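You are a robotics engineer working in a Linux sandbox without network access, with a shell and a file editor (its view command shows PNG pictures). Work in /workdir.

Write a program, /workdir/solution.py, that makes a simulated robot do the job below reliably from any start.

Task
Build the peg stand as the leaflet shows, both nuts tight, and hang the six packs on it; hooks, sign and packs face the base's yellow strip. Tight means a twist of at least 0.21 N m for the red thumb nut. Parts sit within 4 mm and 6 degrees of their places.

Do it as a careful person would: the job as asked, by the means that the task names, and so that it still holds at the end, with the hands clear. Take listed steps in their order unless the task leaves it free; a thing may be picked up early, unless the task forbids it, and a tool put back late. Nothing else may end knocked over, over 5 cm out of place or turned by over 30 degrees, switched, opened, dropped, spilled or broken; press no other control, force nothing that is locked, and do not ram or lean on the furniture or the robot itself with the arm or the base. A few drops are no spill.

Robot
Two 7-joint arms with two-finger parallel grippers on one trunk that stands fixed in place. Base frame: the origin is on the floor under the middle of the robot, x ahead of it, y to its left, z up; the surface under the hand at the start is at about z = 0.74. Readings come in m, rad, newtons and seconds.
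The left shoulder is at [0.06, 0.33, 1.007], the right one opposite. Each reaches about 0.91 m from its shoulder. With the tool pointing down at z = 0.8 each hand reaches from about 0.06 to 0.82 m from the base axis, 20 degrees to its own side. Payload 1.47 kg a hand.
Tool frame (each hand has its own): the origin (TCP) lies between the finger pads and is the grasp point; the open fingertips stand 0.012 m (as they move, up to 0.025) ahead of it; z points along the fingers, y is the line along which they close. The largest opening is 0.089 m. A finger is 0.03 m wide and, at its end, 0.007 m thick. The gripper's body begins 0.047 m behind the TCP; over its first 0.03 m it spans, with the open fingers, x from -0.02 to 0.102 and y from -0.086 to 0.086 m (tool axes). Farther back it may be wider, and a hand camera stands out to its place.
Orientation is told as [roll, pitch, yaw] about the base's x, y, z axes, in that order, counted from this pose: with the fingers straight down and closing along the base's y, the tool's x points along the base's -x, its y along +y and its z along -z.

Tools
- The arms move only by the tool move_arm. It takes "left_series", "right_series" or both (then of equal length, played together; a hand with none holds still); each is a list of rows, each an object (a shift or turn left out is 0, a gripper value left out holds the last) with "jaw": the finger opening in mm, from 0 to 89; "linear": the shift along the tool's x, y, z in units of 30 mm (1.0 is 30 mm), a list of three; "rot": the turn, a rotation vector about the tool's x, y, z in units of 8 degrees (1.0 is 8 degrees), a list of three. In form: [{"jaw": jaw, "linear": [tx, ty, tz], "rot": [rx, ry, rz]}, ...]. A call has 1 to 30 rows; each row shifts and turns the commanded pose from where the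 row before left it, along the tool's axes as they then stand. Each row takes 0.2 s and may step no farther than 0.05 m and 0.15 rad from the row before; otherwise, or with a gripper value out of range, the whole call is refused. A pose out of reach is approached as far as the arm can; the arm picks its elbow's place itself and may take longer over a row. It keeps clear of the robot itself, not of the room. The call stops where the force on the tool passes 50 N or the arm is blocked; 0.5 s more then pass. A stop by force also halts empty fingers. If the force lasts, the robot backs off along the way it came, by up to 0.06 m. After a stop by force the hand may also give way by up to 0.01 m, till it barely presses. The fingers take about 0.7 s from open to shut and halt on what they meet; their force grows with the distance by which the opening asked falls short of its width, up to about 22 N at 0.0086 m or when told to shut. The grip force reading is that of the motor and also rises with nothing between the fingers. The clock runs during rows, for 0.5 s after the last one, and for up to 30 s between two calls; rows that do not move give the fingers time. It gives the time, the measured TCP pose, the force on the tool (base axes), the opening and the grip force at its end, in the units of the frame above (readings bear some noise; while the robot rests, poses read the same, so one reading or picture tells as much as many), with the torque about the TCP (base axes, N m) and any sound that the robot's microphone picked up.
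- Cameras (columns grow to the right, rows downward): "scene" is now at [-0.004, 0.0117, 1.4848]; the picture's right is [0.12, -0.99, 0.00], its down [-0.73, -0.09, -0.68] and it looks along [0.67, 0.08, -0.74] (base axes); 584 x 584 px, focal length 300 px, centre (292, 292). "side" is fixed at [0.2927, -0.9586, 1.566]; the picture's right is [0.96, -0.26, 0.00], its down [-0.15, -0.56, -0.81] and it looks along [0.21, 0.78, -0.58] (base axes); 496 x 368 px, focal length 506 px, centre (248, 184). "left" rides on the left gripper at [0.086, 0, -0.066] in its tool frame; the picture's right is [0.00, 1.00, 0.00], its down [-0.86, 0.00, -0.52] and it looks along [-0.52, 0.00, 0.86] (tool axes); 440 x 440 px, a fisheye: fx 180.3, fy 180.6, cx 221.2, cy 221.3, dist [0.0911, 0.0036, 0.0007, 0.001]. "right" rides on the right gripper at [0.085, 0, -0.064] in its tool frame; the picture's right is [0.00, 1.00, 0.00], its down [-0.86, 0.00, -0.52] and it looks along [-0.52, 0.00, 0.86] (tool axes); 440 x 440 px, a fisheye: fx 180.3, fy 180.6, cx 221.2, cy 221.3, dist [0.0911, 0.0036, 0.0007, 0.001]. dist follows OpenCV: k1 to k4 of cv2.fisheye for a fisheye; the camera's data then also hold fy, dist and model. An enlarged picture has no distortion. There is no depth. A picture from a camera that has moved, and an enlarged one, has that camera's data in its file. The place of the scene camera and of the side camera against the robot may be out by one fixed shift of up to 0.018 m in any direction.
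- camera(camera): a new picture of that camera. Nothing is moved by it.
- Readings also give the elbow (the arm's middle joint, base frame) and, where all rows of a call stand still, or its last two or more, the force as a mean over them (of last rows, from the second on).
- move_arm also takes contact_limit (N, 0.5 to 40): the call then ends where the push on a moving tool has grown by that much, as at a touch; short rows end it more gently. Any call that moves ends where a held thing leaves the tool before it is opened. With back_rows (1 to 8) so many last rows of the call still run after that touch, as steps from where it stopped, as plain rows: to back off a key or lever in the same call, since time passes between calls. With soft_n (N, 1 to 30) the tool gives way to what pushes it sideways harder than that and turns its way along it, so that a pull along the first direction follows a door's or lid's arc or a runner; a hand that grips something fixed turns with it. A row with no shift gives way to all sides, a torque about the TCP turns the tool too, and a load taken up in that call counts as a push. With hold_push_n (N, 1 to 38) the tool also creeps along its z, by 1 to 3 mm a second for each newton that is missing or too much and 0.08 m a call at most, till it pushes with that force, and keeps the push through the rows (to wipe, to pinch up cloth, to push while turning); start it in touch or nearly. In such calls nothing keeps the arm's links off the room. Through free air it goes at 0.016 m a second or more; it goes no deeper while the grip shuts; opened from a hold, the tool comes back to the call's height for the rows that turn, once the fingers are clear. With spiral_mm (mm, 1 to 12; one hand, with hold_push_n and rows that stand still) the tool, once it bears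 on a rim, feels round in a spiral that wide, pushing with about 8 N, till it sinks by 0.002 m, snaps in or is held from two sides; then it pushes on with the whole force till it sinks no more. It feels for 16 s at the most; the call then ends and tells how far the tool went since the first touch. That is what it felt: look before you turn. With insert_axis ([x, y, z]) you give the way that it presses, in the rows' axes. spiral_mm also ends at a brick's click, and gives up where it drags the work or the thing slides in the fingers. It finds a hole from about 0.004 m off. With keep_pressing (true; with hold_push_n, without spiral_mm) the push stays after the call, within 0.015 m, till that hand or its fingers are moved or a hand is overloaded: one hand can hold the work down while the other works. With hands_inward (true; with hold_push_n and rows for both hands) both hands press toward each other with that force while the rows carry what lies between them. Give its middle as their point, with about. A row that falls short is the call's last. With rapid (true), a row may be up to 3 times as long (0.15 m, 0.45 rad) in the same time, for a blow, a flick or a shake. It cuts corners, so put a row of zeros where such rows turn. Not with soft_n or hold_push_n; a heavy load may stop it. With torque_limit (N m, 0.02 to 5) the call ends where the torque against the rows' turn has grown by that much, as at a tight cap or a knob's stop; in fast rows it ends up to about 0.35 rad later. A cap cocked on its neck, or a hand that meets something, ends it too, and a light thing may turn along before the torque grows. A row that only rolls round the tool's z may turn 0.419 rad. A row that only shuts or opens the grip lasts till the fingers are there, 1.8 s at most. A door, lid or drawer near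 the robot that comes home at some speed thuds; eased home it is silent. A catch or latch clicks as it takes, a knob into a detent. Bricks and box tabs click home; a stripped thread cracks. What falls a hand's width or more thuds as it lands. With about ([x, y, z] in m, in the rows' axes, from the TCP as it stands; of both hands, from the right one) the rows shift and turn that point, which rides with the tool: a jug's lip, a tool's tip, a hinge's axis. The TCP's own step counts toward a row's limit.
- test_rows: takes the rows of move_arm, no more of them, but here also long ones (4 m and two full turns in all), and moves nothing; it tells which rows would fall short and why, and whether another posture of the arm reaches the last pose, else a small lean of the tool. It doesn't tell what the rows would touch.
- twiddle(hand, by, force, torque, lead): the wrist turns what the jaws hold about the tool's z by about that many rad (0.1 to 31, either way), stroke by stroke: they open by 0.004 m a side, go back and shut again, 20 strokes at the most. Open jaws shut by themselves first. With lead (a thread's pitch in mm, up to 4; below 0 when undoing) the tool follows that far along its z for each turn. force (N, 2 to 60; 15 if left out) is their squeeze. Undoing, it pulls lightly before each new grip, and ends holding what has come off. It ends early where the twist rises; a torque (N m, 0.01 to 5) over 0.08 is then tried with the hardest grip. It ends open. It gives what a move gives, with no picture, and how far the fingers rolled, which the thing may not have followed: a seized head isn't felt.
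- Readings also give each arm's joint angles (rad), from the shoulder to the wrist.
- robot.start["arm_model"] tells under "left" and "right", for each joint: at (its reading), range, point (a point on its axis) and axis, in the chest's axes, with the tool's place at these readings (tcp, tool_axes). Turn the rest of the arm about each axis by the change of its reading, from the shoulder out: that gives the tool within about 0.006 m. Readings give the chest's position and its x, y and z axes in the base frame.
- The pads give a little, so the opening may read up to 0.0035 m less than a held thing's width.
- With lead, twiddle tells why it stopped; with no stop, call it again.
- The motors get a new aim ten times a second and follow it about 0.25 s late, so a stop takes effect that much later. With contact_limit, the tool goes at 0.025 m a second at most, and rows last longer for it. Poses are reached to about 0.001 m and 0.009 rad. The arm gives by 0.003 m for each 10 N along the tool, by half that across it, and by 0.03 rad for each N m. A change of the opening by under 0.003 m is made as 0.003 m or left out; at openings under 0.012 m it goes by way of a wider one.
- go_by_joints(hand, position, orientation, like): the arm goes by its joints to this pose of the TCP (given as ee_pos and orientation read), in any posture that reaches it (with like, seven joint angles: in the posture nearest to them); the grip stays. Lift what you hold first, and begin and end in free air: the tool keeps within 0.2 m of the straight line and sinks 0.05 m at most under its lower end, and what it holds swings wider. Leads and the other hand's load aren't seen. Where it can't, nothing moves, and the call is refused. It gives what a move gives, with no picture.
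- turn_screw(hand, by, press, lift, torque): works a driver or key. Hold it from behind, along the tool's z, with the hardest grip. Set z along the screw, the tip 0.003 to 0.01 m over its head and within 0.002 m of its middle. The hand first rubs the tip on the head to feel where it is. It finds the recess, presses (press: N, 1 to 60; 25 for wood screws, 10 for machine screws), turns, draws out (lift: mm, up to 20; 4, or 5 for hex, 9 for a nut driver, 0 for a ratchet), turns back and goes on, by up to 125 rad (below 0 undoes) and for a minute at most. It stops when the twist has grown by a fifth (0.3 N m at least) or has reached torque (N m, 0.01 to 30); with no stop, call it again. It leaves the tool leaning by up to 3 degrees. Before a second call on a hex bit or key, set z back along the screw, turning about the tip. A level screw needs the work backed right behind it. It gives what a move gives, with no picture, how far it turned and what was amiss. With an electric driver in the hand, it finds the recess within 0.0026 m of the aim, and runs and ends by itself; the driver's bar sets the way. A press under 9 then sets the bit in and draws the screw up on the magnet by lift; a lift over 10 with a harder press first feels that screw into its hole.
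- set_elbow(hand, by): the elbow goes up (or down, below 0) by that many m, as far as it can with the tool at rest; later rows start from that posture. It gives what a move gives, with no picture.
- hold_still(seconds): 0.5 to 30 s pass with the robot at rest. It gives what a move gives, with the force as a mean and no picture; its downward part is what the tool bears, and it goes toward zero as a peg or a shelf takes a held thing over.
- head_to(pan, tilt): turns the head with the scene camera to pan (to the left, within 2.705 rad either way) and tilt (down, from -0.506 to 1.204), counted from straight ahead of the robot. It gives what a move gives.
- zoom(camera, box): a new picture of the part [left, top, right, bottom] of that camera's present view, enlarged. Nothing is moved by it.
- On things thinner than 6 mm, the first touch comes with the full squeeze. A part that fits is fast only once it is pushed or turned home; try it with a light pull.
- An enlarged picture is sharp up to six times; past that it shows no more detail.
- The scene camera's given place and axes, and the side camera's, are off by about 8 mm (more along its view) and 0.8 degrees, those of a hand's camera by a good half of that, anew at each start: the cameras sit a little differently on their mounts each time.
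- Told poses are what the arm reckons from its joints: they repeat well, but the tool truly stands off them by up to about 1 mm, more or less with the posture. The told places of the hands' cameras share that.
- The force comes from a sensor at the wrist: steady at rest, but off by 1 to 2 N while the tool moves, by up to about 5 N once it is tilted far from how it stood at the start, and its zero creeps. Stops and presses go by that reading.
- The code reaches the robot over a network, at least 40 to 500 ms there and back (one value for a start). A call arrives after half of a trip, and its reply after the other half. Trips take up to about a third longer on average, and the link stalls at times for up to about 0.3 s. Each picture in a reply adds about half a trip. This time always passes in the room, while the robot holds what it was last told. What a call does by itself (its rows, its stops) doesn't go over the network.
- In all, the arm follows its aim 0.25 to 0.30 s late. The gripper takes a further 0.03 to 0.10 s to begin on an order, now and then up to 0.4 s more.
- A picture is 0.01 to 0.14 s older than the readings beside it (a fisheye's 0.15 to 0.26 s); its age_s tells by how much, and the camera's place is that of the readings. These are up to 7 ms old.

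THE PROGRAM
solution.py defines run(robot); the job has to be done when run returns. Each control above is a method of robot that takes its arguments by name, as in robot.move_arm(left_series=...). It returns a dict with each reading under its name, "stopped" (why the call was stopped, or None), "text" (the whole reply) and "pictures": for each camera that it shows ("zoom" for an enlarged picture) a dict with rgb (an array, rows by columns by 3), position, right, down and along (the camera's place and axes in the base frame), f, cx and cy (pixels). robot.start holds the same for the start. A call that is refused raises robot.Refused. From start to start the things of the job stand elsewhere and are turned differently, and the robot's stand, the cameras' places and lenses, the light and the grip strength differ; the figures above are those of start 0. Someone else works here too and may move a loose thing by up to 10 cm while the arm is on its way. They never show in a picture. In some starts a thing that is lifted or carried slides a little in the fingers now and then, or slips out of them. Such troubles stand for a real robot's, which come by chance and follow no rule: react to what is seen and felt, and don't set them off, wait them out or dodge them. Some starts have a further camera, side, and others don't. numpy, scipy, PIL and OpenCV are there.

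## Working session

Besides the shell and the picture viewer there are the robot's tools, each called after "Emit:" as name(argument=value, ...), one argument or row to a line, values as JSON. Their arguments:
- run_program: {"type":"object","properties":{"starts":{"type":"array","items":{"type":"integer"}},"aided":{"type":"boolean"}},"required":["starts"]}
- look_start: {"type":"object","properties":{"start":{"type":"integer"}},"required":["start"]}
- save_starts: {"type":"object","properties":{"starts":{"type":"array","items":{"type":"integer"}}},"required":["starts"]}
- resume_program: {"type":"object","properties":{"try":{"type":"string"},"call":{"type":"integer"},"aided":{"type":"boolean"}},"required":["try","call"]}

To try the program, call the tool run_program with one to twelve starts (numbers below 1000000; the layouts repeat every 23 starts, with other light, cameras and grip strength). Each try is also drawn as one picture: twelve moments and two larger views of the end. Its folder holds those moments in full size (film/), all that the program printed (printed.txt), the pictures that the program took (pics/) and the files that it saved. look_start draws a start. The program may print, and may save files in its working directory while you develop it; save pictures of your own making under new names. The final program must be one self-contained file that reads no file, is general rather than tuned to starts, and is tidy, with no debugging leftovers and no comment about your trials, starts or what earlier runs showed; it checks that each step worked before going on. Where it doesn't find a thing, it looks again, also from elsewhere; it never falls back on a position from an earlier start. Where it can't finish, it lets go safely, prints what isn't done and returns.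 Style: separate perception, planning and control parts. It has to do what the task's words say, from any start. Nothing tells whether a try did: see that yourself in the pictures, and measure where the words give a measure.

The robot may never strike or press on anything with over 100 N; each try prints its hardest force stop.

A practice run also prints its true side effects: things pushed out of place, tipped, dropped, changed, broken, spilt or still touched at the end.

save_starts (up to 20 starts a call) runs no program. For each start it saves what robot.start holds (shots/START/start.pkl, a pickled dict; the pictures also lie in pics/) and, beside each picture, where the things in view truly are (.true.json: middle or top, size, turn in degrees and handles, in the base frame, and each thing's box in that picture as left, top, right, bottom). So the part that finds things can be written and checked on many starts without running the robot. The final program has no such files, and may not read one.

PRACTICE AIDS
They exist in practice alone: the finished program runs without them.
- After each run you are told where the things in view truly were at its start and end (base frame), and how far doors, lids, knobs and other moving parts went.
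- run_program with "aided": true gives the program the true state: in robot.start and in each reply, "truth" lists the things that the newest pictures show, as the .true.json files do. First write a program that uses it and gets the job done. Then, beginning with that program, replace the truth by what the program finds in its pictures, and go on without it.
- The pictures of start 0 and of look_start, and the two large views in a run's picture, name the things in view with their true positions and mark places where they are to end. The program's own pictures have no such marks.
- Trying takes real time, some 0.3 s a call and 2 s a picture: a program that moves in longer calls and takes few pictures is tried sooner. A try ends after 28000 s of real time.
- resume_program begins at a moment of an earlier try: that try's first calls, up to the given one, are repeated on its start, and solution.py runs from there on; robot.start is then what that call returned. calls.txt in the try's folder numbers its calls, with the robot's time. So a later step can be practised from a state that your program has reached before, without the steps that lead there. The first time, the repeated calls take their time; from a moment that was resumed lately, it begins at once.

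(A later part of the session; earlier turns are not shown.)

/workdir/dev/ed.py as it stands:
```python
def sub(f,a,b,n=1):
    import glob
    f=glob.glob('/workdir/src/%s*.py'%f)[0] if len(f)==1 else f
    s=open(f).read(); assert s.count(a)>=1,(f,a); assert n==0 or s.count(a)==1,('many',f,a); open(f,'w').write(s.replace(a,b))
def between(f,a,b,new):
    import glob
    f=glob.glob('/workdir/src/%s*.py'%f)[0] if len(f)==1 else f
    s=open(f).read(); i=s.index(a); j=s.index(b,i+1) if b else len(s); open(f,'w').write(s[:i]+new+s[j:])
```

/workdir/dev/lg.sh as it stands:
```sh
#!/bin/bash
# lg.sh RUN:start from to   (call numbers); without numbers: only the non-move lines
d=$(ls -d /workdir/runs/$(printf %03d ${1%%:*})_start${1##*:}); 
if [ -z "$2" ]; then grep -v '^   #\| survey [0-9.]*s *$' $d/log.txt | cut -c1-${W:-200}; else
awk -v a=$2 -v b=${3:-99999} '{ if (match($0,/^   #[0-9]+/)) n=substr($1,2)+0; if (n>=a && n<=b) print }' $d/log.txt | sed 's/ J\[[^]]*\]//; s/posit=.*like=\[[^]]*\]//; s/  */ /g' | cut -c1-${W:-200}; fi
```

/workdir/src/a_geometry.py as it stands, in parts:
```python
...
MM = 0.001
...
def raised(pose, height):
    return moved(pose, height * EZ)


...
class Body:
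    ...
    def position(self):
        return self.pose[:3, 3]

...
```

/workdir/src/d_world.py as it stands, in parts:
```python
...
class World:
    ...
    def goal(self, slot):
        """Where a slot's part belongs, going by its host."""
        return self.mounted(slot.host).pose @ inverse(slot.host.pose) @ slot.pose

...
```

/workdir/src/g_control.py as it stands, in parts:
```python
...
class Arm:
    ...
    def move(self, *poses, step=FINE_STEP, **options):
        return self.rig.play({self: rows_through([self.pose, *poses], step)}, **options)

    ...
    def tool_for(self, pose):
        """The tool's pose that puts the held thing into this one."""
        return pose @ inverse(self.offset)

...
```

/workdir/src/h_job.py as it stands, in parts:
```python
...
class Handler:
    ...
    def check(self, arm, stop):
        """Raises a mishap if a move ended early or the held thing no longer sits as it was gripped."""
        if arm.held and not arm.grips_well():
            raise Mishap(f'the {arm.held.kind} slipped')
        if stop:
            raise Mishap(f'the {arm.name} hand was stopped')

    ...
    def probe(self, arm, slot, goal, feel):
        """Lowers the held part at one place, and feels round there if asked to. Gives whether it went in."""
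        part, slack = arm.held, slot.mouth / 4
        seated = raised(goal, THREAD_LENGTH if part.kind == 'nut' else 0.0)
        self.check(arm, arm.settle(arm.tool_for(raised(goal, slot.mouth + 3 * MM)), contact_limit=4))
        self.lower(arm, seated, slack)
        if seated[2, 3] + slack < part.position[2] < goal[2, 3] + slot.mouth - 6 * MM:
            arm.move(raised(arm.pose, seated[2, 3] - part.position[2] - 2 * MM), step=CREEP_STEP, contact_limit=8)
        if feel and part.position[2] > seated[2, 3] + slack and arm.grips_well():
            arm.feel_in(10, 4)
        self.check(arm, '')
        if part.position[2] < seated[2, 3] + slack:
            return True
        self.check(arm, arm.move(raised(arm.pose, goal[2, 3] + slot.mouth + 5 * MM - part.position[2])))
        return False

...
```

```bash
cd /workdir; W=150 dev/lg.sh 27:346 352 384; W=170 dev/lg.sh 27:360 100 135
```

```text
 #352 682s L 1 jaw0 [633.1 361. 800.3] y90 t1 F[-0.3 -0.2 0.2] w26.3 
 #353 683s L 4 [632.4 361.2 835. ] y90 t1 F[-0.2 -0.1 -0.1] w26.3 
 #355 691s L 30 [516. 25.5 991. ] y-108 t0 F[ 0.1 -0.4 -0.1] w26.3 
 #356 692s L 4 [501.5 -16.5 965.9] y-87 t0 F[-0.2 -0.2 0.2] w26.3 
 #357 694s L 3 conta=4 [502.1 -15.8 955.2] y-87 t0 F[-0.1 -0.3 0.1] w26.3 
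 o0357 align 1.2s slid[0.6 0.1 0.1]/0 hook e[-0.4 1.1 4.3] a-0 t0/0; bar e[ 1.3 -1.5 -0. ] a1 t0/0
 #361 697s L 2 conta=4 [500.9 -16.8 948.9] y-88 t0 F[ 0. -0.1 0.1] w26.3 
 #362 698s L 1 conta=4 [501.5 -16.4 948.6] y-87 t0 F[-0.7 0.6 2.2] w26.3 
 #363 700s L 1 conta=4 [501.6 -16.9 948.5] y-87 t0 F[-0.4 1.2 2.9] w26.3 
 #364 701s L 4 conta=4 [501.3 -17.9 933.9] y-88 t0 F[-0.3 0.1 0.8] w26.3 row 4: TOUCH 
 #365 703s L 4 conta=8 [501.3 -17.8 933.9] y-88 t0 F[-0.1 -0.1 1. ] w26.3 row 4: TOUCH 
 #366 721s L 6 hold_=10 spira=4 [496. -13.9 933.7] y-88 t1 F[ 0.7 -3.1 8.5] w26.3 first touch=[-0.0059, 0.0043, -0.0001]
 #367 722s L 4 [495.2 -11.2 941. ] y-88 t0 F[ 3.6 -4.1 -2.7] w26.3 
 #368 724s L 6 conta=4 [501.3 -16.2 969. ] y-88 t0 F[-0.4 -0.4 -0.1] w26.3 
 o0368 align 1.1s slid[ 4.5 0.2 -2.9]/3 hook e[-0.1 4.2 7.2] a0 t3/0; bar e[ 1.3 -1.7 -0. ] a1 t0/0
 #372 729s L 5 conta=4 [499. -20.5 949.6] y-88 t3 F[-0.2 -0.4 0.5] w26.3 row 5: TOUCH 
hook for the pink packs: the left hand was stopped
 MISHAP #372 Mishap('the left hand was stopped')
 #373 731s L 8 conta=8 [498.3 -19.9 985. ] y-88 t3 F[-0.3 -0.4 0. ] w26.3 
 #375 741s L 15 [424.5 -34.4 807.1] y-30 t3 F[-0.2 -0.5 0.2] w26.3 
 #376 743s L 7 conta=4 [424. -33.1 779.1] y-30 t3 F[-0.1 -0.2 1.2] w26.3 row 7: TOUCH 
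 #377 745s L 1 jaw42 [424. -33.4 779.1] y-30 t3 F[-0.1 -0.6 0.4] w42.0 
 #378 746s L 3 [424.4 -33.5 804.7] y-30 t3 F[-0.3 -0.5 0.3] w42.0 
 #379 749s L 7 conta=8 [424.2 -33.6 833.9] y-30 t3 F[ 0. -0.5 0.3] w42.0 
 #380 751s L 7 conta=8 [424.6 -33.8 864.7] y-30 t3 F[ 0. -0.4 0.5] w42.0 
 #382 757s L 22 [ 466.2 565.8 1066.2] y-40 t0 F[-0.3 -0.7 0.8] w42.0 
 #383 761s L go_by_joints [ 466.4 565.4 1067.1] y-40 t0 F[-0.2 -0.5 0.5] w42.0 
 o0383 survey 0.8s lack ['hook'] 
 o0385 head_clues 0.1s hook [[441, -5, 748], [287, 548, 740], [276, 492, 740], [422, -30, 740], [232, 410, 740]] lack ['hook'] 
 #102 220s L 1 jaw42 [ 468.1 563.7 1067.7] y-171 t0 F[-0.1 -0.2 -0.1] w40.8 
 #104 226s L 23 [817.2 121.6 823.2] y162 t30 F[-0.6 -0.2 -0.2] w40.8 
 o0104 inspect 0.2s base e[-0.5 -0.2 0.3] a-0 t0/0
 #107 228s R 1 jaw42 [ 467.4 -564.7 1068.3] y161 t0 F[-0.2 -0.3 -0.3] w42.0 
 #109 233s R 21 [ 744.1 -127.8 824.1] y162 t15 F[ 0.1 -0.4 -0.1] w42.0 
 o0109 inspect 0.3s base e[-0.2 -0.2 0.4] a-0 t0/0
 #112 236s L 9 conta=6 [826.3 117. 784.5] y162 t30 F[-0.5 -0.2 -0.1] w40.8 
 #113 239s R 8 conta=6 [ 749. -130.2 785.7] y162 t15 F[ 0.1 -0.2 0. ] w42.0 
 #114 240s L 1 jaw0 [826.3 118.2 784.1] y162 t30 F[ 1.7 0.8 -0.1] w24.3 
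 #114 240s R 1 jaw0 [ 749.2 -129.4 785.9] y162 t15 F[-0.3 1.7 0.7] w24.3 
 #115 246s L 30 [688.5 117.7 782.6] y162 t30 F[-0.4 -0.1 -0.2] w0.0 row 24: the held thing left the tool 
 #115 246s R 30 [ 613.8 -131.2 781.7] y162 t15 F[ 0.7 1.6 -0.5] w24.3 row 24 (left hand): the held thing left the tool 
 #116 247s L 1 jaw42 [688.5 117.8 782.6] y162 t30 F[-0.4 -0.4 -0.1] w42.0 
 #116 247s R 1 jaw42 [ 613.8 -131.2 781.7] y162 t15 F[ 0. 0. -0.2] w42.3 
 #117 249s L 6 [688.5 118.7 842.8] y162 t30 F[-0.4 0. -0.4] w42.0 
 #117 249s R 6 [ 613.6 -131.2 842.2] y162 t15 F[-0.1 -0.4 -0.2] w42.3 
 #119 254s L 21 [ 467.4 565.1 1067.2] y-150 t0 F[-0.1 -0.2 -0.1] w42.0 
 #121 259s R 17 [ 466.7 -565.7 1067. ] y107 t0 F[-0.2 -0.2 -0.2] w42.3 
 o0121 survey 1.8s 
== left post #123 259s cpu 52s
 DRAG [650.9 -5.2 740. ] y-111 l0 -> [560.9 24.8 740. ] y-96 l0
 #124 263s L 1 jaw42 [ 467.5 564.8 1067.7] y-150 t0 F[-0.2 0.1 0. ] w42.0 
 #126 268s L 22 [728.7 104.4 822.9] y158 t15 F[-0.1 -0.2 -0.1] w42.0 
 o0126 inspect 0.2s base e[-0.1 0.3 0.1] a-1 t0/0
 #129 270s R 1 jaw42 [ 466.9 -565.6 1067.1] y108 t0 F[ 0. -0.4 -0.2] w42.3 
 #131 274s R 17 [ 640. -138.8 822.6] y158 t0 F[ 0.2 -0.3 -0.1] w42.3 
 o0131 inspect 0.3s base e[-0. -0. 0.1] a-1 t0/0
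 #134 277s L 8 conta=6 [732.9 102.9 784.3] y159 t15 F[-0.2 -0.1 0. ] w42.0 
 #135 279s R 8 conta=6 [ 640.1 -141.6 785.3] y158 t0 F[-0.2 -0.4 0. ] w42.3 
```

```bash
cd /workdir; cat src/f_planning.py
```

```text
# ---------------------------------------------------------------------------
# Planning: reach and routes
# ---------------------------------------------------------------------------

WRIST_BACK, WRIST_OFFSET, ARM_LENGTH = 0.247, 0.076, 0.649
TWIST_RANGE = (-15 * DEG, 375 * DEG)
LEAST_REACH, CRUISE_CLEARANCE, HAND_PAD = 0.010, 0.028, 2.0
STANCE_SCALE = np.array([1, 1, 1, 0.16, 0.16, 0.16])


def wrist_from_shoulder(arm, tools):
    return tools[..., :3, 3] - WRIST_BACK * tools[..., :3, 2] - arm.shoulder


def reach_margin(arm, tools):
    """How far each tool pose lies inside the arm's range."""
    wrist = wrist_from_shoulder(arm, tools)
    along = (wrist * tools[..., :3, 2]).sum(-1)
    across = np.sqrt(np.maximum((wrist ** 2).sum(-1) - along ** 2, 0))
    return np.minimum(ARM_LENGTH - np.hypot(across - WRIST_OFFSET, along), wrist[..., 0] - 0.13)


def bearing(arm, tools):
    wrist = wrist_from_shoulder(arm, tools)
    return np.arctan2(wrist[..., 1], wrist[..., 0])


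def stance_of(tool):
    """A tool pose as six numbers: its position, the swing of the fingers from straight down, and its yaw."""
    axis = np.cross(-EZ, tool[:3, 2])
    swing = axis / np.sinc(math.acos(np.clip(-tool[2, 2], -1, 1)) / math.pi)
    return np.r_[tool[:3, 3], swing[:2], yaw_of(turn(-swing) @ tool[:3, :3] @ FINGERS_DOWN)]


def tools_of(stances):
    stances = np.reshape(stances, (-1, 6))
    tools = np.tile(np.eye(4), (len(stances), 1, 1))
    tools[:, :3, 3] = stances[:, :3]
    tools[:, :3, :3] = turn(stances[:, 3:] * (1, 1, 0)) @ turn(stances[:, 3:] * (0, 0, 1)) @ FINGERS_DOWN
    return tools


def present_stance(arm):
    """The arm's stance, with the yaw wound as far as the wrist's last joint is."""
    stance = stance_of(arm.pose)
    expected = bearing(arm, arm.pose) + arm.sign * (arm.joints[6] + 195 * DEG)
    stance[5] = expected + wrap(stance[5] - expected)
    return stance


def within_reach(arm, stance, margin):
    """The stance drawn toward the shoulder until it has this margin."""
    stance = np.array(stance)
    for _ in range(4):
        short = max(0.0, margin - reach_margin(arm, tools_of(stance))[0])
        stance[:2] -= short * unit(stance[:2] - (0.35, 0.7 * arm.shoulder[1]))
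    return stance


def outlines(arm, start, end):
    """Rough ways from one stance to another, as lists of stances."""
    yield [start, end]
    lowest, rng = max(start[2], end[2]), np.random.default_rng(1)
    for height in lowest + np.array([0.0, 0.025, 0.055, 0.09, 0.13, 0.18, 0.24]):
        up, down = (within_reach(arm, np.r_[s[:2], height, s[3:]], 0.015) for s in (start, end))
        yield [start, up, down, end]
        for _ in range(10):
            middle = np.r_[rng.uniform((0.3, -0.2), (0.62, 0.2)) + (0, 0.4 * arm.shoulder[1]), height, 0, 0, 0]
            turn_from, turn_to = (within_reach(arm, np.r_[middle[:3], s[3:]], 0.02) for s in (start, end))
            yield [start, up, turn_from, turn_to, down, end]
            yield [start, up, (turn_from + turn_to) / 2, down, end]


def stance_gap(a, b):
    return np.linalg.norm((np.asarray(a) - b) * STANCE_SCALE, axis=-1)


def stances_along(way):
    return np.vstack([way[0]] + [np.linspace(a, b, 2 + int(stance_gap(a, b) / 0.012))[1:]
                                 for a, b in zip(way, way[1:]) if stance_gap(a, b) > MM])


class Passage:
    """The room that a tool and its load have between two stances."""

    def __init__(self, arm, start, end, obstacles):
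        self.arm, self.ends, self.obstacles = arm, np.array([start, end]), obstacles
        self.end_room = self.room(tools_of(self.ends))[:, None]
        self.least_reach = min(LEAST_REACH, *reach_margin(arm, tools_of(self.ends))) - 2 * MM
        self.random = np.random.default_rng(2)

    def room(self, tools):
        arm = self.arm
        room = separation(tools, hand_shape(round(arm.width), HAND_PAD).solids, self.obstacles, CRUISE_CLEARANCE)
        if arm.held:
            room = np.minimum(room, separation(tools @ arm.offset, arm.held.shape.solids, self.obstacles,
                                               CRUISE_CLEARANCE))
        return room

    def tolls(self, stances):
        """What it costs to pass through each stance: more close to things, endless too close or out of reach."""
        tools, from_ends = tools_of(stances), stance_gap(stances, self.ends[:, None])
        room = self.room(tools)
        needed = np.minimum((self.end_room - 1.5 * MM + 0.1 * from_ends).min(0), 0.008)
        wanted = np.minimum((self.end_room + 0.6 * from_ends).min(0), CRUISE_CLEARANCE)
        allowed = (room >= needed) & (reach_margin(self.arm, tools) >= self.least_reach)
        return np.where(allowed, 6 * np.maximum(wanted - room, 0), np.inf)

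    def cost(self, way):
        return stance_gap(way[:-1], way[1:]).sum() + self.tolls(stances_along(way)).sum()

    def explore(self):
        """A way found by growing random trees from both ends until they meet, or None."""
        trees = [[[end]] for end in self.ends]
        for attempt in range(500):
            share, spread = self.random.uniform(-0.5, 1.5), self.random.choice((0.03, 0.08, 0.15))
            aim = self.ends[0] + np.clip(share, 0, 1) * (self.ends[1] - self.ends[0])
            aim = aim + spread * self.random.normal(size=6) * (1, 1, 1, 2, 2, 4)
            tips = {}
            for side in (attempt % 2, 1 - attempt % 2):
                branch = trees[side][stance_gap([branch[-1] for branch in trees[side]], aim).argmin()]
                stances = stances_along([branch[-1], aim])
                free = np.argmax(np.r_[np.isinf(self.tolls(stances)), True])
                trees[side] += [[*branch, stance] for stance in stances[max(free - 1, 0):0:-4]]
                tips[side] = [*branch, stances[max(free - 1, 0)]]
                aim = tips[side][-1]
            if stance_gap(tips[0][-1], tips[1][-1]) < 2 * MM:
                return self.ease(tips[0] + tips[1][-2::-1])
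        return None

    def ease(self, way):
        """The way made shorter and roomier by leaving out and shifting its corners."""
        for _ in range(150):
            if len(way) > 2:
                k = self.random.integers(1, len(way) - 1)
                shifted = way[k] + 0.012 * self.random.normal(size=6) / STANCE_SCALE
                way[k - 1:k + 2] = min(([way[k - 1], *corner, way[k + 1]] for corner in ([way[k]], [], [shifted])),
                                       key=self.cost)
        return way


def routes(arm, target, obstacles):
    """Ways for the tool to a pose that keep it and its load clear of the obstacles, the best first."""
    start, end = present_stance(arm), stance_of(target)
    queue, passages = [], []
    for winding in range(-2, 3):
        wound = end + (0, 0, 0, 0, 0, 2 * math.pi * winding)
        twist = arm.sign * (wound[5] - bearing(arm, target))
        if TWIST_RANGE[0] < twist < TWIST_RANGE[1]:
            strain = 0.5 * max(0.0, abs(twist - math.pi) - 160 * DEG)
            passages.append(Passage(arm, start, wound, obstacles))
            queue += [(stance_gap(way[:-1], way[1:]).sum() + strain, passages[-1], way)
                      for way in outlines(arm, start, wound)]
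    given = 0
    while queue and given < 8:
        queue.sort(key=lambda entry: -entry[0])
        cost, passage, way = queue.pop()
        if passage is None:
            given += 1
            yield [*tools_of(stances_along(way)), target]
        elif np.isfinite(toll := passage.tolls(stances_along(way)).sum()):
            queue.append((cost + toll, None, way))
    for passage in passages * 2:
        if way := passage.explore():
            yield [*tools_of(stances_along(way)), target]


def parking_twist(arm):
    return np.clip(arm.sign * (present_stance(arm)[5] - bearing(arm, arm.pose)), 60 * DEG, 290 * DEG)


def parking(arm):
    """A pose beside the work area, with the upper arm upright and the wrist wound as it is, but off its stops."""
    outward = arm.sign * 30 * DEG
    return frame(arm.shoulder + (0.47 * math.cos(outward), 0.47 * math.sin(outward), 0.06),
                 tool_axes(outward + arm.sign * parking_twist(arm)))


def plain_posture(arm):
    """Rough joint angles for the parking pose with the elbow right above the line to the wrist."""
    outward = bearing(arm, parking(arm))
    return [-arm.sign * outward, 0.0, 0.0, 1.8, 0.0, 1.4, parking_twist(arm) - math.pi]


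def vantage(arm, point, yaw, height, obstacles):
    """A pose from which the hand's camera looks down at a point, facing along the yaw, or as near as it gets."""
    back = 0.6 * (height + 0.065) - 0.086
    stance = np.r_[point[:2] - back * np.array([math.cos(yaw), math.sin(yaw)]), point[2] + height, 0, 0, yaw]
    stance[0] = max(stance[0], 0.3)
    for _ in range(20):
        tool = tools_of(within_reach(arm, stance, 0.03))[0]
        if Body(hand_shape(89, HAND_PAD), tool).clearance(obstacles, 0.05) > 0.04:
            break
        stance[:3] += (-0.01, 0, 0.012)
    return tool


# ---------------------------------------------------------------------------
# Planning: grips, relays and the place of the base
# ---------------------------------------------------------------------------

HOP_COST, STEEPEST = 2.5, 62 * DEG
HOPELESS = 50.0
Hop = collections.namedtuple('Hop', 'arm grip part source target onto')


def way_out(shape, poses, tools, grip):
    """The shift that takes the open fingers off a thing and clear of it."""
    across, along = tools[..., :3, 1], tools[..., :3, 2]
    away = EZ - across[..., 2:] * across - along
    away /= np.linalg.norm(away, axis=-1, keepdims=True) + 1e-9
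    tips = tools[..., :3, 3] + fingertip(grip.width) * MM * along
    lowest = (tips * away).sum(-1) - 15 * MM * np.abs((tools[..., :3, 0] * away).sum(-1))
    corners = shape.corners() @ poses[..., :3, :3].swapaxes(-1, -2) + poses[..., None, :3, 3]
    return away * ((corners * away[..., None, :]).sum(-1).max(-1) - lowest + 12 * MM)[..., None]


def reach_cost(arm, tools):
    """The cost of working through the tool poses (..., step, 4, 4) with an arm; endless out of reach."""
    margin = reach_margin(arm, tools).min(-1)
    first = tools[..., 0, :, :]
    twist = arm.sign * (np.arctan2(-first[..., 0, 1], first[..., 1, 1]) - bearing(arm, first))
    cost = (1.5 * np.clip(1 - margin / 0.04, 0, 1) + 0.5 * np.clip(1 - np.abs(wrap(twist)) / (45 * DEG), 0, 1)
            + 3 * np.maximum(-arm.sign * first[..., 1, 3] - 0.08, 0))
    for failed in arm.failures:
        cost += 1.5 * (np.abs((first - failed) * (1, 1, 1, 25)).max((-1, -2)) < 0.15)
    return np.where(margin > LEAST_REACH, cost, np.inf)


def grip_options(shape, poses, entry, obstacles, arms=(), bias=0.0):
    """Each grip's cost at each pose, whatever the arm, and the tool poses that it passes through there.

    `entry` is the thing's way in, as shifts in its own axes, or None for straight up and down.
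    """
    poses = np.reshape(poses, (-1, 4, 4))
    ways = [raised(poses, 0.035)] if entry is None else [poses @ step for step in entry[:2]]
    costs = np.full((len(poses), len(shape.grips)), np.inf)
    tools = np.zeros((*costs.shape, 3 + len(ways), 4, 4))
    for g, grip in enumerate(shape.grips):
        at = poses @ grip.pose
        out = way_out(shape, poses, at, grip)
        tools[:, g] = np.stack([at, moved(at, out / 2), moved(at, out)] + [way @ grip.pose for way in ways], 1)
        costs[:, g] = grip.cost + 0.7 * (np.arccos(np.clip(-at[:, 2, 2], -1, 1)) / (45 * DEG)) ** 2
    costs += bias
    costs[-tools[:, :, 0, 2, 2] < math.cos(STEEPEST)] = np.inf
    if arms:
        costs[np.all([np.isinf(reach_cost(arm, tools)) for arm in arms], 0)] = np.inf
    for width, opening in {(grip.width, grip.opening) for grip in shape.grips}:
        alike = np.array([(grip.width, grip.opening) == (width, opening) for grip in shape.grips])
        tightest = np.full(costs.shape, 4 * MM)
        jaws = [(0, width + 5 * (entry is None)), (0, opening), (1, opening), (2, opening)]
        for step, jaw in jaws + [(3 + k, width) for k in range(len(ways))]:
            open_ = np.isfinite(costs) & alike & (tightest > 0.3 * MM)
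            room = separation(tools[open_][:, step], hand_shape(jaw, HAND_PAD).solids, obstacles, 4 * MM)
            tightest[open_] = np.minimum(tightest[open_], room)
        costs += np.where(tightest > 0.3 * MM, 1 - tightest / (4 * MM), np.inf)
    return costs, tools


def grip_costs(arms, shape, poses, entry, obstacles, bias=0.0):
    """The cost of each grip with each arm at each pose, as (pose, arm, grip)."""
    costs, tools = grip_options(shape, poses, entry, obstacles, arms, bias)
    return np.stack([costs + reach_cost(arm, tools) for arm in arms], 1)


def slot_bias(slot):
    """Rules out the grips with which a slot cannot be filled; a pack is led with the camera in front of it."""
    return np.array([0.0 if grip.firm and (slot.shape.kind != 'pack' or grip.pose[1, 0] < 0) else np.inf
                     for grip in slot.shape.grips])


def takings(arms, part, obstacles):
    """The poses in which a part may be gripped and the costs of the grips there.

    A part with rockings may be gripped aslant: it tips over into the line of the closing fingers.
    """
    twins = part.shape.twins(part.pose)
    rockings = part.shape.rockings if lean_of(part.pose) < 8 * DEG else []
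    sources = np.array([*twins, *(part.pose @ rocking for rocking in rockings)])
    costs = grip_costs(arms, part.shape, sources, None, obstacles)
    costs[len(twins):] += [1.2 if grip.cost == 0 else np.inf for grip in part.shape.grips]
    return sources, costs


def finger_room(world, arms, part):
    """Where the fingers will need to be to grip the other things that lie about."""
    fingers = []
    for body in world.others(part):
        if body.slot is None and body.kind in ('bar', 'sign', 'nut'):
            sources, costs = takings(arms, body, world.others(body, part) + [TABLE])
            k, _, g = np.unravel_index(costs.argmin(), costs.shape)
            grip = body.shape.grips[g]
            reach = grip.opening / 2 + 9
            fingers.append(Body(block('fingers', (-12, 12), (-reach, reach), (0, 20)), sources[k] @ grip.pose))
    return fingers


def resting_places(shape, room_map, wishes):
    """Poses in which a part can be set down on the table near the wished points, and the room round each."""
    places, found = grid(*WORK_AREA, 0.005), {}
    places = places[room_map[cells(places)] > 0.012]
    for r, rest in enumerate(shape.rests):
        repeats = shape.folds if abs(rest[2, 2]) > 0.99 else 1
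        for k in range(math.ceil(12 / repeats)):
            turned = spin(EZ, k * 30 * DEG) @ rest
            rim = np.unique(np.round(apply(turned, shape.points)[:, :2] / 0.004), axis=0) * 0.004
            room = np.minimum(room_map[cells(places[:, None, :2] + rim)].min(1), 0.05)
            for wish in wishes:
                best = np.argmax(6 * room - np.linalg.norm(places[:, :2] - wish[:2], axis=1) - (room < 0.006))
                if room[best] >= 0.006:
                    found[r, k, best] = moved(turned, places[best]), room[best]
    return [pose for pose, _ in found.values()], np.array([room for _, room in found.values()])


RELAY_RISK = {'post': 3.0, 'bar': 0.5, 'sign': 0.5, 'hook': 2.0, 'nut': 0.0, 'pack': 0.5}


def hands_clash(shape):
    """For each two grips on a shape, whether two hands in them would come too close."""
    hand, tools = hand_shape(30, 6.0), np.array([grip.pose for grip in shape.grips])
    return np.array([separation(tools, hand.solids, [Body(hand, tool)]) < 0.012 for tool in tools])


class Transfer:
    """The ways to bring a part to its slot: straight there, or by setting it down or handing it over first.

    `costs` tells for each target, arm and grip what is left to pay once the part is held like that.
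    """

    def __init__(self, world, arms, part, slot, goal):
        self.world, self.arms, self.part, self.goal = world, arms, part, goal
        self.obstacles = world.others(part) + [TABLE]
        self.targets = part.shape.twins(goal)
        self.costs = grip_costs(arms, part.shape, self.targets, slot.entry, self.obstacles, slot_bias(slot))
        self.onto = np.array(['slot'] * len(self.targets))

    def add(self, onto, targets, costs):
        self.targets = np.concatenate([self.targets, targets.reshape(-1, 4, 4)])
        self.costs = np.concatenate([self.costs, costs.reshape(-1, *self.costs.shape[1:])])
        self.onto = np.r_[self.onto, [onto] * (len(self.costs) - len(self.onto))]

    def with_relays(self, keep_out=()):
        """Adds places on the table, outside the given bodies, at which the part can be gripped anew."""
        part, shape = self.part, self.part.shape
        room_map = self.world.room_map([*self.world.others(part), *keep_out, *finger_room(self.world, self.arms, part)])
        wishes = [np.array([0.35, 0.0]), (part.position + self.goal[:3, 3]) / 2, part.position]
        spots, room = resting_places(shape, room_map, wishes[:2 if shape.kind == 'nut' else 3])
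        drops = np.array([0, 3, 6] if shape.kind in ('nut', 'hook') else [0]) * MM
        laid = np.array([[shape.twins(raised(spot, drop)) for spot in spots] for drop in drops])
        laid = laid.reshape(len(drops), len(spots), shape.folds, 4, 4)
        costs = grip_costs(self.arms, shape, laid, None, [*self.obstacles, *keep_out[-1:]])
        costs = costs.reshape(*laid.shape[:3], *self.costs.shape[1:])
        risk = np.maximum(1 - room / 0.02, 0) + np.where(laid[0, :, 0, 2, 2] > 0.9, RELAY_RISK[shape.kind], 0.3)
        take_up, set_down = costs[0].min(1), costs + (150 * drops[:, None] + risk)[..., None, None, None]
        onward = np.full(len(spots), HOPELESS)
        for _ in range(4):
            best = np.minimum(self.costs.min(0), (set_down.min((0, 2)) + onward[:, None, None]).min(0, initial=np.inf))
            onward = np.minimum((take_up + best).min((1, 2)) + HOP_COST, HOPELESS)
        self.add('table', laid, set_down + onward[:, None, None, None])
        return self

    def with_hand_overs(self):
        """Adds poses in the air in which the other hand can take a long part over."""
        shape = self.part.shape
        if shape.kind in ('bar', 'sign'):
            poses = np.array([twin for x, yaw, roll in itertools.product((0.38, 0.46), range(0, 360, 30), (-45, 45))
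                              for twin in shape.twins(flat(x, 0, 0.99, yaw * DEG) @ spin(EX, roll * DEG))])
            costs = grip_costs(self.arms, shape, poses, None, self.obstacles)
            lean = (poses[:, None] @ [grip.pose for grip in shape.grips])[..., 1, 2]
            costs += np.stack([np.where(-arm.sign * lean > 0.4, 0, np.inf) for arm in self.arms], 1)
            onward = (costs + self.costs.min(0))[:, ::-1, None] + np.where(hands_clash(shape), np.inf, HOP_COST)
            self.add('air', poses, costs + onward.min(-1))
        return self

    def first_hop(self, sources, take, onto):
        """The whole cost and the first hop, given the costs of taking the part as (source, arm, grip)."""
        give = np.where(np.isin(self.onto, onto)[:, None, None], self.costs, np.inf)
        total = take.min(0) + give.min(0)
        a, g = np.unravel_index(total.argmin(), total.shape)
        source = sources[take[:, a, g].argmin()]
        turning = np.arccos(np.clip((np.einsum('nij,ij->n', self.targets[:, :3, :3], source[:3, :3]) - 1) / 2, -1, 1))
        k = (give[:, a, g] + 0.1 * turning).argmin()
        return total[a, g], Hop(self.arms[a], self.part.shape.grips[g], self.part, source, self.targets[k], self.onto[k])

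    def from_rest(self, onto=('slot', 'table', 'air')):
        return self.first_hop(*takings(self.arms, self.part, self.obstacles), onto)

    def from_other_hand(self, giver):
        sources, take = takings(self.arms, self.part, [*self.obstacles, Body(hand_shape(30, 6.0), giver.pose)])
        take[:, self.arms.index(giver)] = np.inf
        return self.first_hop(sources, take, ('slot', 'table'))

    def from_own_hand(self, arm):
        take = np.full((1, *self.costs.shape[1:]), np.inf)
        take[0, self.arms.index(arm), [grip is arm.grip for grip in self.part.shape.grips]] = 0
        return self.first_hop([self.part.pose], take, 'table')


def cheapest(plans, limit=HOPELESS):
    cost, plan = min(plans, key=lambda pair: pair[0], default=(np.inf, None))
    return plan if cost < limit else None


def next_transfer(world, arms, part, base_pose=None):
    """The transfer of a part to the next free slot of its kind."""
    slot = next(slot for slot in STEPS if slot.shape is part.shape and not world.mounted(slot))
    return Transfer(world, arms, part, slot, (world.one('base').pose if base_pose is None else base_pose) @ slot.pose)


def plan_reseating(world, arms, part, slot):
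    """A grip on a nut or pack that is on its stud or hook, to bring it home from there; or None."""
    if world.misfit(part, slot)[1] > 40 * DEG:
        return None
    sources, obstacles = part.shape.twins(part.pose), world.others(part)
    costs = grip_costs(arms, part.shape, sources, [UP], obstacles, slot_bias(slot))
    if part.kind == 'pack':
        costs += grip_costs(arms, part.shape, world.goal(slot), [UP], obstacles)
    k, a, g = np.unravel_index(costs.argmin(), costs.shape)
    return cheapest([(costs[k, a, g], Hop(arms[a], part.shape.grips[g], part, sources[k], world.goal(slot), 'seat'))])


def plan_step(world, arms, slot):
    """The next hop toward filling a slot, or None if no loose part can be brought there."""
    transfers = [Transfer(world, arms, part, slot, world.goal(slot)) for part in world.loose(slot.shape)]
    return (cheapest([transfer.from_rest() for transfer in transfers], 2 * HOP_COST)
            or cheapest([transfer.with_relays().with_hand_overs().from_rest() for transfer in transfers]))


def plan_hand_over(world, arms, giver):
    hop = cheapest([next_transfer(world, arms, giver.held).with_relays().from_other_hand(giver)])
    if hop is None:
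        raise Mishap(f'the other hand cannot take the {giver.held.kind}')
    return hop


Nudge = collections.namedtuple('Nudge', 'arm part tool shift')


def touches(part):
    """Poses of the shut hand in which its fingertips rest on top of a part."""
    points = []
    for low, high in part.shape.solids:
        half, longest = (high - low) / 2, np.diag(high - low)[np.argmax(high - low)]
        rise = (half / (np.abs(part.pose[2, :3]) + 1e-9)).min() * EZ
        points += [apply(part.pose, low + half + share * longest) + rise for share in (-0.35, 0, 0.35)]
    swings = [(0, 0)] + [tilt * DEG * turn(k * 45 * DEG * EZ)[:2, 0] for tilt in (22, 44) for k in range(8)]
    tools = tools_of([(0, 0, 0, *swing, yaw * DEG) for swing in swings for yaw in range(0, 360, 45)])
    tip = np.array([(x, y, fingertip(0)) for x in (-15, 15) for y in (-7, 7)]) * MM @ tools[:, :3, :3].swapaxes(1, 2)
    lowest = tip[..., 2:] < tip[..., 2:].min(1, keepdims=True) + MM
    tools = np.concatenate([moved(tools, point - (tip * lowest).sum(1) / lowest.sum(1)) for point in points])
    return tools[separation(raised(tools, 1.5 * MM), hand_shape(0).solids, [part]) > 0]


def plan_nudge(world, arms, part):
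    """How to draw a part that cannot be gripped where it lies into the open, by a fingertip on its top; or None."""
    others, hand = world.others(part) + [TABLE], hand_shape(0, HAND_PAD).solids
    if takings(arms, part, others)[1].min() < 2:
        return None
    shifts = np.array([length * turn(k * 30 * DEG * EZ)[:, 0] for length in (0.025, 0.05, 0.08) for k in range(12)])
    poses = np.array([[moved(part.pose, share * shift) for share in (0.15, 0.3, 0.5, 0.75, 1)] for shift in shifts])
    room = separation(poses, part.shape.solids, others[:-1], 0.03).reshape(len(shifts), -1)
    take = grip_costs(arms, part.shape, [part.shape.twins(pose) for pose in poses[:, -1]], None, others)
    costs = np.minimum(take.reshape(len(shifts), -1).min(1), 8) - 60 * room[:, -1] + 15 * np.linalg.norm(shifts, axis=1)
    costs += 400 * np.maximum(min(part.clearance(others[:-1]), 0) - room.min(1), 0)
    costs[world.room_map([])[cells(poses[:, -1, :3, 3])] < 0.02] += 3
    tools = touches(part)
    for way in (0.0, -0.02, -0.04):
        tools = tools[separation(tools @ frame(way * EZ), hand, others) > MM]
    aside = np.linalg.norm((tools[:, :3, 3] + fingertip(0) * MM * tools[:, :3, 2] - part.middle)[:, :2], axis=1)
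    plans = []
    for k in np.argsort(costs)[:12] if len(tools) else ():
        ways = np.stack([moved(tools, share * shifts[k]) for share in (0, 0.25, 0.5, 0.75, 1)], 1)
        free = separation(ways, hand, others).reshape(len(tools), -1).min(1) > MM
        for arm in arms:
            cost = np.where(free, reach_cost(arm, ways) + 2 * (1 + tools[:, 2, 2]) + 15 * aside, np.inf)
            plans.append((costs[k] + cost.min(), Nudge(arm, part, tools[cost.argmin()], shifts[k])))
    return cheapest(plans)


def plan_clearing(world, arms, parts, sweep):
    """A hop that takes one of the parts out of the way of the base's sweep, or None."""
    return cheapest([next_transfer(world, arms, part, sweep[-1].pose).with_relays(sweep).from_rest('table')
                     for part in parts])


def build_costs(world, arms, shifts):
    """What it would cost to do all steps with the base moved by each of the shifts."""
    base, total = world.one('base'), np.zeros(len(shifts))
    stand, supply = [base, TABLE], {}
    for slot in STEPS[1:]:
        shape, goal = slot.shape, base.pose @ slot.pose
        if shape not in supply:
            supply[shape] = [takings(arms, part, world.others(part) + [TABLE])[1].min(0) for part in world.loose(shape)]
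        costs, tools = grip_options(shape, shape.twins(goal)[::max(1, shape.folds // 4)], slot.entry, stand,
                                    bias=slot_bias(slot))
        usable = np.nonzero(np.isfinite(costs))
        tools = shifts[:, None, None] @ tools[usable]
        give = np.stack([costs[usable] + reach_cost(arm, tools) for arm in arms], 1)
        cost = give.min((1, 2), initial=np.inf) + HOP_COST + RELAY_RISK[shape.kind]
        for take in sorted(supply[shape], key=lambda costs: -costs.min())[:1]:
            if np.isfinite(take.min()):
                cost = np.minimum(cost, (give + take[:, usable[1]] - take.min()).min((1, 2), initial=np.inf))
        total += np.minimum(cost, 100)
        stand.append(Body(shape, goal))
    return total


Drag = collections.namedtuple('Drag', 'target grips clearing')


def plan_drag(world, arms):
    """Where to pull the base with both hands so that all steps are in easy reach; None if it may stay."""
    base = world.one('base')
    steps = np.array(list(itertools.product(np.arange(-0.24, 0.001, 0.015), np.arange(-0.09, 0.1, 0.03),
                                            np.arange(-45, 46, 15) * DEG)))
    targets = np.array([flat(*(base.position + (x, y, 0)), yaw_of(base.pose) + yaw) for x, y, yaw in steps])
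    sweeps = np.array([[blend(base.pose, target, share) for share in (0.2, 0.4, 0.6, 0.8, 1)] for target in targets])

    def swept_room(bodies):
        return separation(sweeps, base.shape.solids, bodies, 0.02).reshape(len(targets), -1).min(1)

    fixtures = [body for body in world.bodies if body.kind in FIXTURES]
    movable = world.others(base, *fixtures)
    free = swept_room(fixtures) > min(0.012, base.clearance(fixtures) - MM)
    room_map = world.room_map([])
    free &= np.array([room_map[cells(apply(target, base.shape.points[::4]))].min() > 0.012 for target in targets])
    blocked = np.array([swept_room([body]) < min(0.015, base.clearance([body]) - MM) for body in movable])
    effort = 2.5 + 8 * np.hypot(steps[:, 0], steps[:, 1]) + 1.5 * np.abs(steps[:, 2]) + 3.0 * blocked.sum(0)
    choices = np.flatnonzero(free)
    costs = build_costs(world, arms, np.concatenate([targets[choices] @ inverse(base.pose), [UP]]))
    obstacles = world.others(base) + [TABLE]
    start = grip_costs(arms, base.shape, base.pose, None, obstacles)[0]
    for k in np.argsort(costs[:-1] + effort[choices])[:40]:
        choice = choices[k]
        if costs[k] + effort[choice] >= costs[-1]:
            break
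        blockers = [body for body, row in zip(movable, blocked) if row[choice]]
        sweep = [base.at(pose) for pose in sweeps[choice]]
        holds = start + grip_costs(arms, base.shape, targets[choice], None, world.others(base, *blockers) + [TABLE])[0]
        pairs = [(holds[0, i] + holds[1, j], i, j) for i, j in itertools.product(*map(np.flatnonzero, np.isfinite(holds)))
                 if hands_apart(arms, [base.shape.grips[i], base.shape.grips[j]], (base.pose, targets[choice]))]
        clearing = plan_clearing(world, arms, blockers, sweep) if pairs and blockers else None
        if pairs and (clearing or not blockers):
            return Drag(targets[choice], [base.shape.grips[i] for i in min(pairs)[1:]], clearing)
    return None


def hands_apart(arms, grips, poses):
    """Whether two hands on the base keep clear of each other, with the arms uncrossed."""
    shape = hand_shape(grips[0].opening, 8.0)
    for pose in poses:
        left, right = (pose @ grip.pose for grip in grips)
        if left[1, 3] < right[1, 3] - 0.06 or Body(shape, left).clearance([Body(shape, right)]) < 0.02:
            return False
    return True
```

```bash
cd /workdir; python3 - <<'E'
exec(open('dev/ed.py').read())
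sub('h',"""        part, slack = arm.held, slot.mouth / 4
""","""        part, slack = arm.held, slot.mouth / (2 if arm.held.kind == 'hook' else 4)
""")
sub('h',"""        if seated[2, 3] + slack < part.position[2] < goal[2, 3] + slot.mouth - 6 * MM:""","""        if seated[2, 3] + 4 * MM < part.position[2] < goal[2, 3] + slot.mouth - 6 * MM:""")
sub('h',"""        self.check(arm, arm.move(raised(arm.pose, goal[2, 3] + slot.mouth + 5 * MM - part.position[2])))
""","""        self.check(arm, arm.move(arm.tool_for(raised(goal, slot.mouth + 5 * MM))))
""")
E
awk 'length>120{print FILENAME":"FNR": "length}' src/*.py; cat build.sh; cat src/a_geometry.py
```

```text
src/b_parts.py:135: 126
src/b_parts.py:153: 121
src/b_parts.py:199: 122
src/d_world.py:80: 121
src/e_observer.py:113: 123
src/f_planning.py:385: 121
src/f_planning.py:542: 122
#!/bin/bash
# ./build.sh final | dev | <experiment file>
cd /workdir; cat src/*.py > solution.py
if [ "$1" != final ]; then cat dev/spy.py >> solution.py; [ "$1" != dev ] && cat "$1" >> solution.py; fi
python3 -m py_compile solution.py && rm -rf __pycache__; wc -l solution.py
"""Builds the peg stand from its leaflet and hangs the six packs on it.

Layout: geometry and part models, perception, planning, control, and the job itself.
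Part frames: x to the right as seen from the front, y to the back, z up.
"""
import collections
import contextlib
import functools
import itertools
import math

import cv2
import numpy as np
from scipy.spatial.transform import Rotation

# ---------------------------------------------------------------------------
# Geometry
# ---------------------------------------------------------------------------

MM = 0.001
DEG = math.pi / 180
EX, EY, EZ = np.eye(3)
FINGERS_DOWN = np.diag([-1.0, 1.0, -1.0])


def unit(v):
    return np.asarray(v, float) / np.linalg.norm(v)


def turn(rotvec):
    return Rotation.from_rotvec(rotvec).as_matrix()


def rotvec(matrix):
    return Rotation.from_matrix(matrix[:3, :3]).as_rotvec()


def frame(position=(0, 0, 0), axes=None):
    pose = np.eye(4)
    pose[:3, 3] = position
    if axes is not None:
        pose[:3, :3] = axes
    return pose


def flat(x, y, z, yaw=0.0):
    return frame((x, y, z), turn(yaw * EZ))


def mm(x=0.0, y=0.0, z=0.0):
    return frame((x * MM, y * MM, z * MM))


def spin(axis, angle):
    return frame(axes=turn(np.asarray(axis, float) * angle))


def inverse(pose):
    return frame(-pose[:3, :3].T @ pose[:3, 3], pose[:3, :3].T)


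def apply(pose, points):
    return np.asarray(points, float) @ pose[:3, :3].T + pose[:3, 3]


def moved(poses, offset):
    """The poses shifted by an offset in base axes."""
    poses = np.array(poses)
    poses[..., :3, 3] += offset
    return poses


def raised(pose, height):
    return moved(pose, height * EZ)


def nudged(pose, twist):
    """The pose shifted and turned by a twist in its own axes; or many poses, by as many twists."""
    steps = np.zeros((*twist.shape[:-1], 4, 4))
    steps[..., :3, :3] = turn(twist[..., 3:].reshape(-1, 3)).reshape(steps[..., :3, :3].shape)
    steps[..., :3, 3], steps[..., 3, 3] = twist[..., :3], 1
    return pose @ steps


def twist_between(a, b):
    step = inverse(a) @ b
    return np.r_[step[:3, 3], rotvec(step)]


def gap(a, b):
    """Distance and angle between two poses."""
    twist = twist_between(a, b)
    return np.linalg.norm(twist[:3]), np.linalg.norm(twist[3:])


def blend(a, b, share):
    return frame(a[:3, 3] + share * (b[:3, 3] - a[:3, 3]),
                 a[:3, :3] @ turn(share * twist_between(a, b)[3:]))


def yaw_of(pose):
    return math.atan2(pose[1, 0], pose[0, 0])


def lean_of(pose):
    return math.acos(np.clip(pose[2, 2], -1, 1))


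def wrap(angle):
    return (angle + math.pi) % (2 * math.pi) - math.pi


def tool_axes(yaw=0.0, pitch=0.0, roll=0.0):
    """Fingers down at this yaw; a positive pitch points them away from the hand camera's side."""
    return turn(yaw * EZ) @ turn(-pitch * EY) @ turn(roll * EX) @ FINGERS_DOWN


def separation(poses, boxes, bodies, far=0.03):
    """For each pose, how far the boxes that it carries stay from the bodies (at most `far`)."""
    poses = np.reshape(poses, (-1, 4, 4))
    least = np.full(len(poses), far)
    if not bodies:
        return least
    axes_b = np.concatenate([np.broadcast_to(b.pose[:3, :3], (len(b.shape.solids), 3, 3)) for b in bodies])
    centre_b = np.concatenate([apply(b.pose, b.shape.solids.mean(1)) for b in bodies])
    half_b = np.concatenate([np.ptp(b.shape.solids, axis=1) / 2 for b in bodies])
    extent_b = np.einsum('mij,mj->mi', np.abs(axes_b), half_b)
    half_a = np.ptp(boxes, axis=1) / 2
    for first in range(0, len(poses), 500):
        axes_a = poses[first:first + 500, :3, :3]
        centre_a = np.einsum('pij,kj->pki', axes_a, boxes.mean(1)) + poses[first:first + 500, None, :3, 3]
        extent_a = np.einsum('pij,kj->pki', np.abs(axes_a), half_a) + far
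        near = np.flatnonzero(np.all((centre_b - extent_b < (centre_a + extent_a).max((0, 1)))
                                     & (centre_b + extent_b > (centre_a - extent_a).min((0, 1))), 1))
        p, k, m = np.nonzero(np.all(np.abs(centre_a[:, :, None] - centre_b[near])
                                    < extent_a[:, :, None] + extent_b[near], -1))
        m = near[m]
        between = np.einsum('nij,ni->nj', axes_a[p], centre_b[m] - centre_a[p, k])
        sides_b = np.einsum('nij,nik->nkj', axes_a[p], axes_b[m])
        crossed = np.cross(np.eye(3)[:, None], sides_b[:, None]).reshape(-1, 9, 3)
        lines = np.concatenate([np.broadcast_to(np.eye(3), sides_b.shape), sides_b, crossed], 1)
        length = np.linalg.norm(lines, axis=2)
        apart = (np.abs(lines @ between[..., None]) - np.abs(lines) @ half_a[k, :, None]
                 - np.abs(lines @ sides_b.swapaxes(1, 2)) @ half_b[m, :, None])[..., 0]
        np.minimum.at(least, first + p, np.where(length > 0.01, apart / (length + 1e-9), -1.0).max(1))
    return least


Mark = collections.namedtuple('Mark', 'colour point weight face other_face')


class Shape:
    """A thing's solid boxes, points on its edges and coloured marks. Given in mm, kept in m."""

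    def __init__(self, kind, colour=None, folds=1, pitch=2.0, settling=0.0):
        self.kind, self.colour, self.folds, self.pitch, self.settling = kind, colour, folds, pitch, settling * DEG
        self.points = np.zeros((0, 3))
        self.tangents = np.zeros((0, 3))
        self.radii = np.zeros(0)
        self.solids = np.zeros((0, 2, 3))
        self.marks = []
        self.rests, self.rockings, self.grips = [np.eye(4)], [], []

    def middle(self):
        return (self.solids[:, 0].min(0) + self.solids[:, 1].max(0)) / 2

    def radius(self):
        return np.linalg.norm(self.solids[:, 1].max(0) - self.middle)

    def corners(self):
        picks = np.array(list(itertools.product((0, 1), repeat=3)))
        return self.solids[:, picks, range(3)].reshape(-1, 3)

    def _add(self, points, tangents, radii=0.0):
        self.points = np.vstack([self.points, points * MM])
        self.tangents = np.vstack([self.tangents, np.broadcast_to(tangents, points.shape)])
        self.radii = np.r_[self.radii, np.broadcast_to(radii, len(points)) * MM]

    def line(self, a, b, radius=0.0):
        a, b = np.array(a, float), np.array(b, float)
        length = np.linalg.norm(b - a)
        if length > 4.3:
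            count = int(np.clip(length / self.pitch + 0.3, 2, 40))
            along = np.linspace(1.2 / length, 1 - 1.2 / length, count)
            self._add(a + along[:, None] * (b - a), unit(b - a), radius)

    def rectangle(self, xs, ys, z):
        corners = [(xs[i], ys[j], z) for i, j in ((0, 0), (1, 0), (1, 1), (0, 1), (0, 0))]
        for a, b in zip(corners, corners[1:]):
            self.line(a, b)

    def rod(self, a, b, radius):
        for side in (-radius, radius):
            self.line(a, b, side)

    def circle(self, centre, axis, radius, count=24):
        u = unit(np.cross(axis, EX if abs(axis[0]) < 0.9 else EY))
        v = np.cross(unit(axis), u)
        angle = np.arange(count)[:, None] * 2 * math.pi / count
        self._add(centre + radius * (np.cos(angle) * u + np.sin(angle) * v),
                  np.cos(angle) * v - np.sin(angle) * u)

    def solid(self, xs, ys, zs):
        self.solids = np.vstack([self.solids, [np.sort([xs, ys, zs]).T * MM]])

    def box(self, xs, ys, zs, foot=True):
        self.solid(xs, ys, zs)
        self.edges(xs, ys, zs, foot)

    def edges(self, xs, ys, zs, foot=True):
        for z in zs if foot else zs[1:]:
            self.rectangle(xs, ys, z)
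        for x, y in itertools.product(xs, ys):
            self.line((x, y, zs[0]), (x, y, zs[1]))

    def mark(self, colour, points, weight=1.0, face=(0, 0, 0), other_face=(0, 0, 0)):
        """Points that show a colour (or, with a negative weight, do not).

        With faces given they count only where just one of the two is turned to the camera.
        """
        points = np.reshape(list(points), (-1, 3))
        self.marks += [Mark(colour, p * MM, weight / len(points), face, other_face) for p in points]

    def paint(self, colour, xs, ys, zs, weight=1.0, halo=4.0):
        """Marks a box as coloured, and the space just beyond its silhouette as not."""
        spans = np.array([xs, ys, zs], float)
        inner = [np.linspace(a + 2, b - 2, int(np.clip((b - a) / 20 + 1.5, 2, 6))) if b - a > 6
                 else [(a + b) / 2] for a, b in spans]
        self.mark(colour, itertools.product(*inner), weight)
        for i, j in itertools.combinations(range(3), 2) if halo else ():
            for a, b in itertools.product((-1, 1), repeat=2):
                places = list(inner)
                places[i], places[j] = [spans[i, max(a, 0)] + a * halo], [spans[j, max(b, 0)] + b * halo]
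                self.mark(colour, itertools.product(*places), -weight * len(inner[3 - i - j]) / 20,
                          a * np.eye(3)[i], b * np.eye(3)[j])

    def lying(self, *turns):
        """Its poses when it lies turned like this on a level surface, over the origin."""
        return [moved(pose, -np.r_[apply(pose, self.middle)[:2], apply(pose, self.corners())[:, 2].min()])
                for pose in turns]

    def include(self, other, offset):
        """Adds another shape at an offset (m)."""
        self.points = np.vstack([self.points, other.points + offset])
        self.tangents = np.vstack([self.tangents, other.tangents])
        self.radii = np.r_[self.radii, other.radii]
        self.solids = np.vstack([self.solids, other.solids + offset])
        self.marks += [mark._replace(point=mark.point + offset) for mark in other.marks]

    def levelled(self, pose):
        """The pose tipped about the middle into one of the rests, if it is within the settling angle of it."""
        for rest in self.rests:
            up = pose[:3, :3] @ rest[2, :3]
            if (angle := math.acos(np.clip(up[2], -1, 1))) < self.settling:
                tip = turn(np.cross(up, EZ) / np.sinc(angle / math.pi))
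                return frame(apply(pose, self.middle), tip @ pose[:3, :3]) @ frame(-self.middle)
        return pose

    def twins(self, pose):
        """The poses in which it looks the same as in this one."""
        if self.kind == 'bar' and pose[2, 2] < 0:
            pose = pose @ frame(self.middle) @ spin(EX, math.pi) @ frame(-self.middle)
        if self.folds > 4 and abs(pose[2, 2]) < 0.99:
            pose = pose @ spin(EZ, math.atan2(pose[2, 1], pose[2, 0]))
        return np.array([pose @ spin(EZ, 2 * math.pi * k / self.folds) for k in range(self.folds)])


class Body:
    """A shape at a pose in the base frame; `slot` is its place in the stand once it is mounted."""

    def __init__(self, shape, pose=None):
        self.shape, self.kind, self.pose, self.slot, self.airborne = shape, shape.kind, pose, None, False

    def at(self, pose):
        return Body(self.shape, pose)

    @property
    def position(self):
        return self.pose[:3, 3]

    @property
    def middle(self):
        return apply(self.pose, self.shape.middle)

    @property
    def corners(self):
        return apply(self.pose, self.shape.corners())

    def clearance(self, bodies, far=0.03):
        return separation(self.pose, self.shape.solids, bodies, far)[0]
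```

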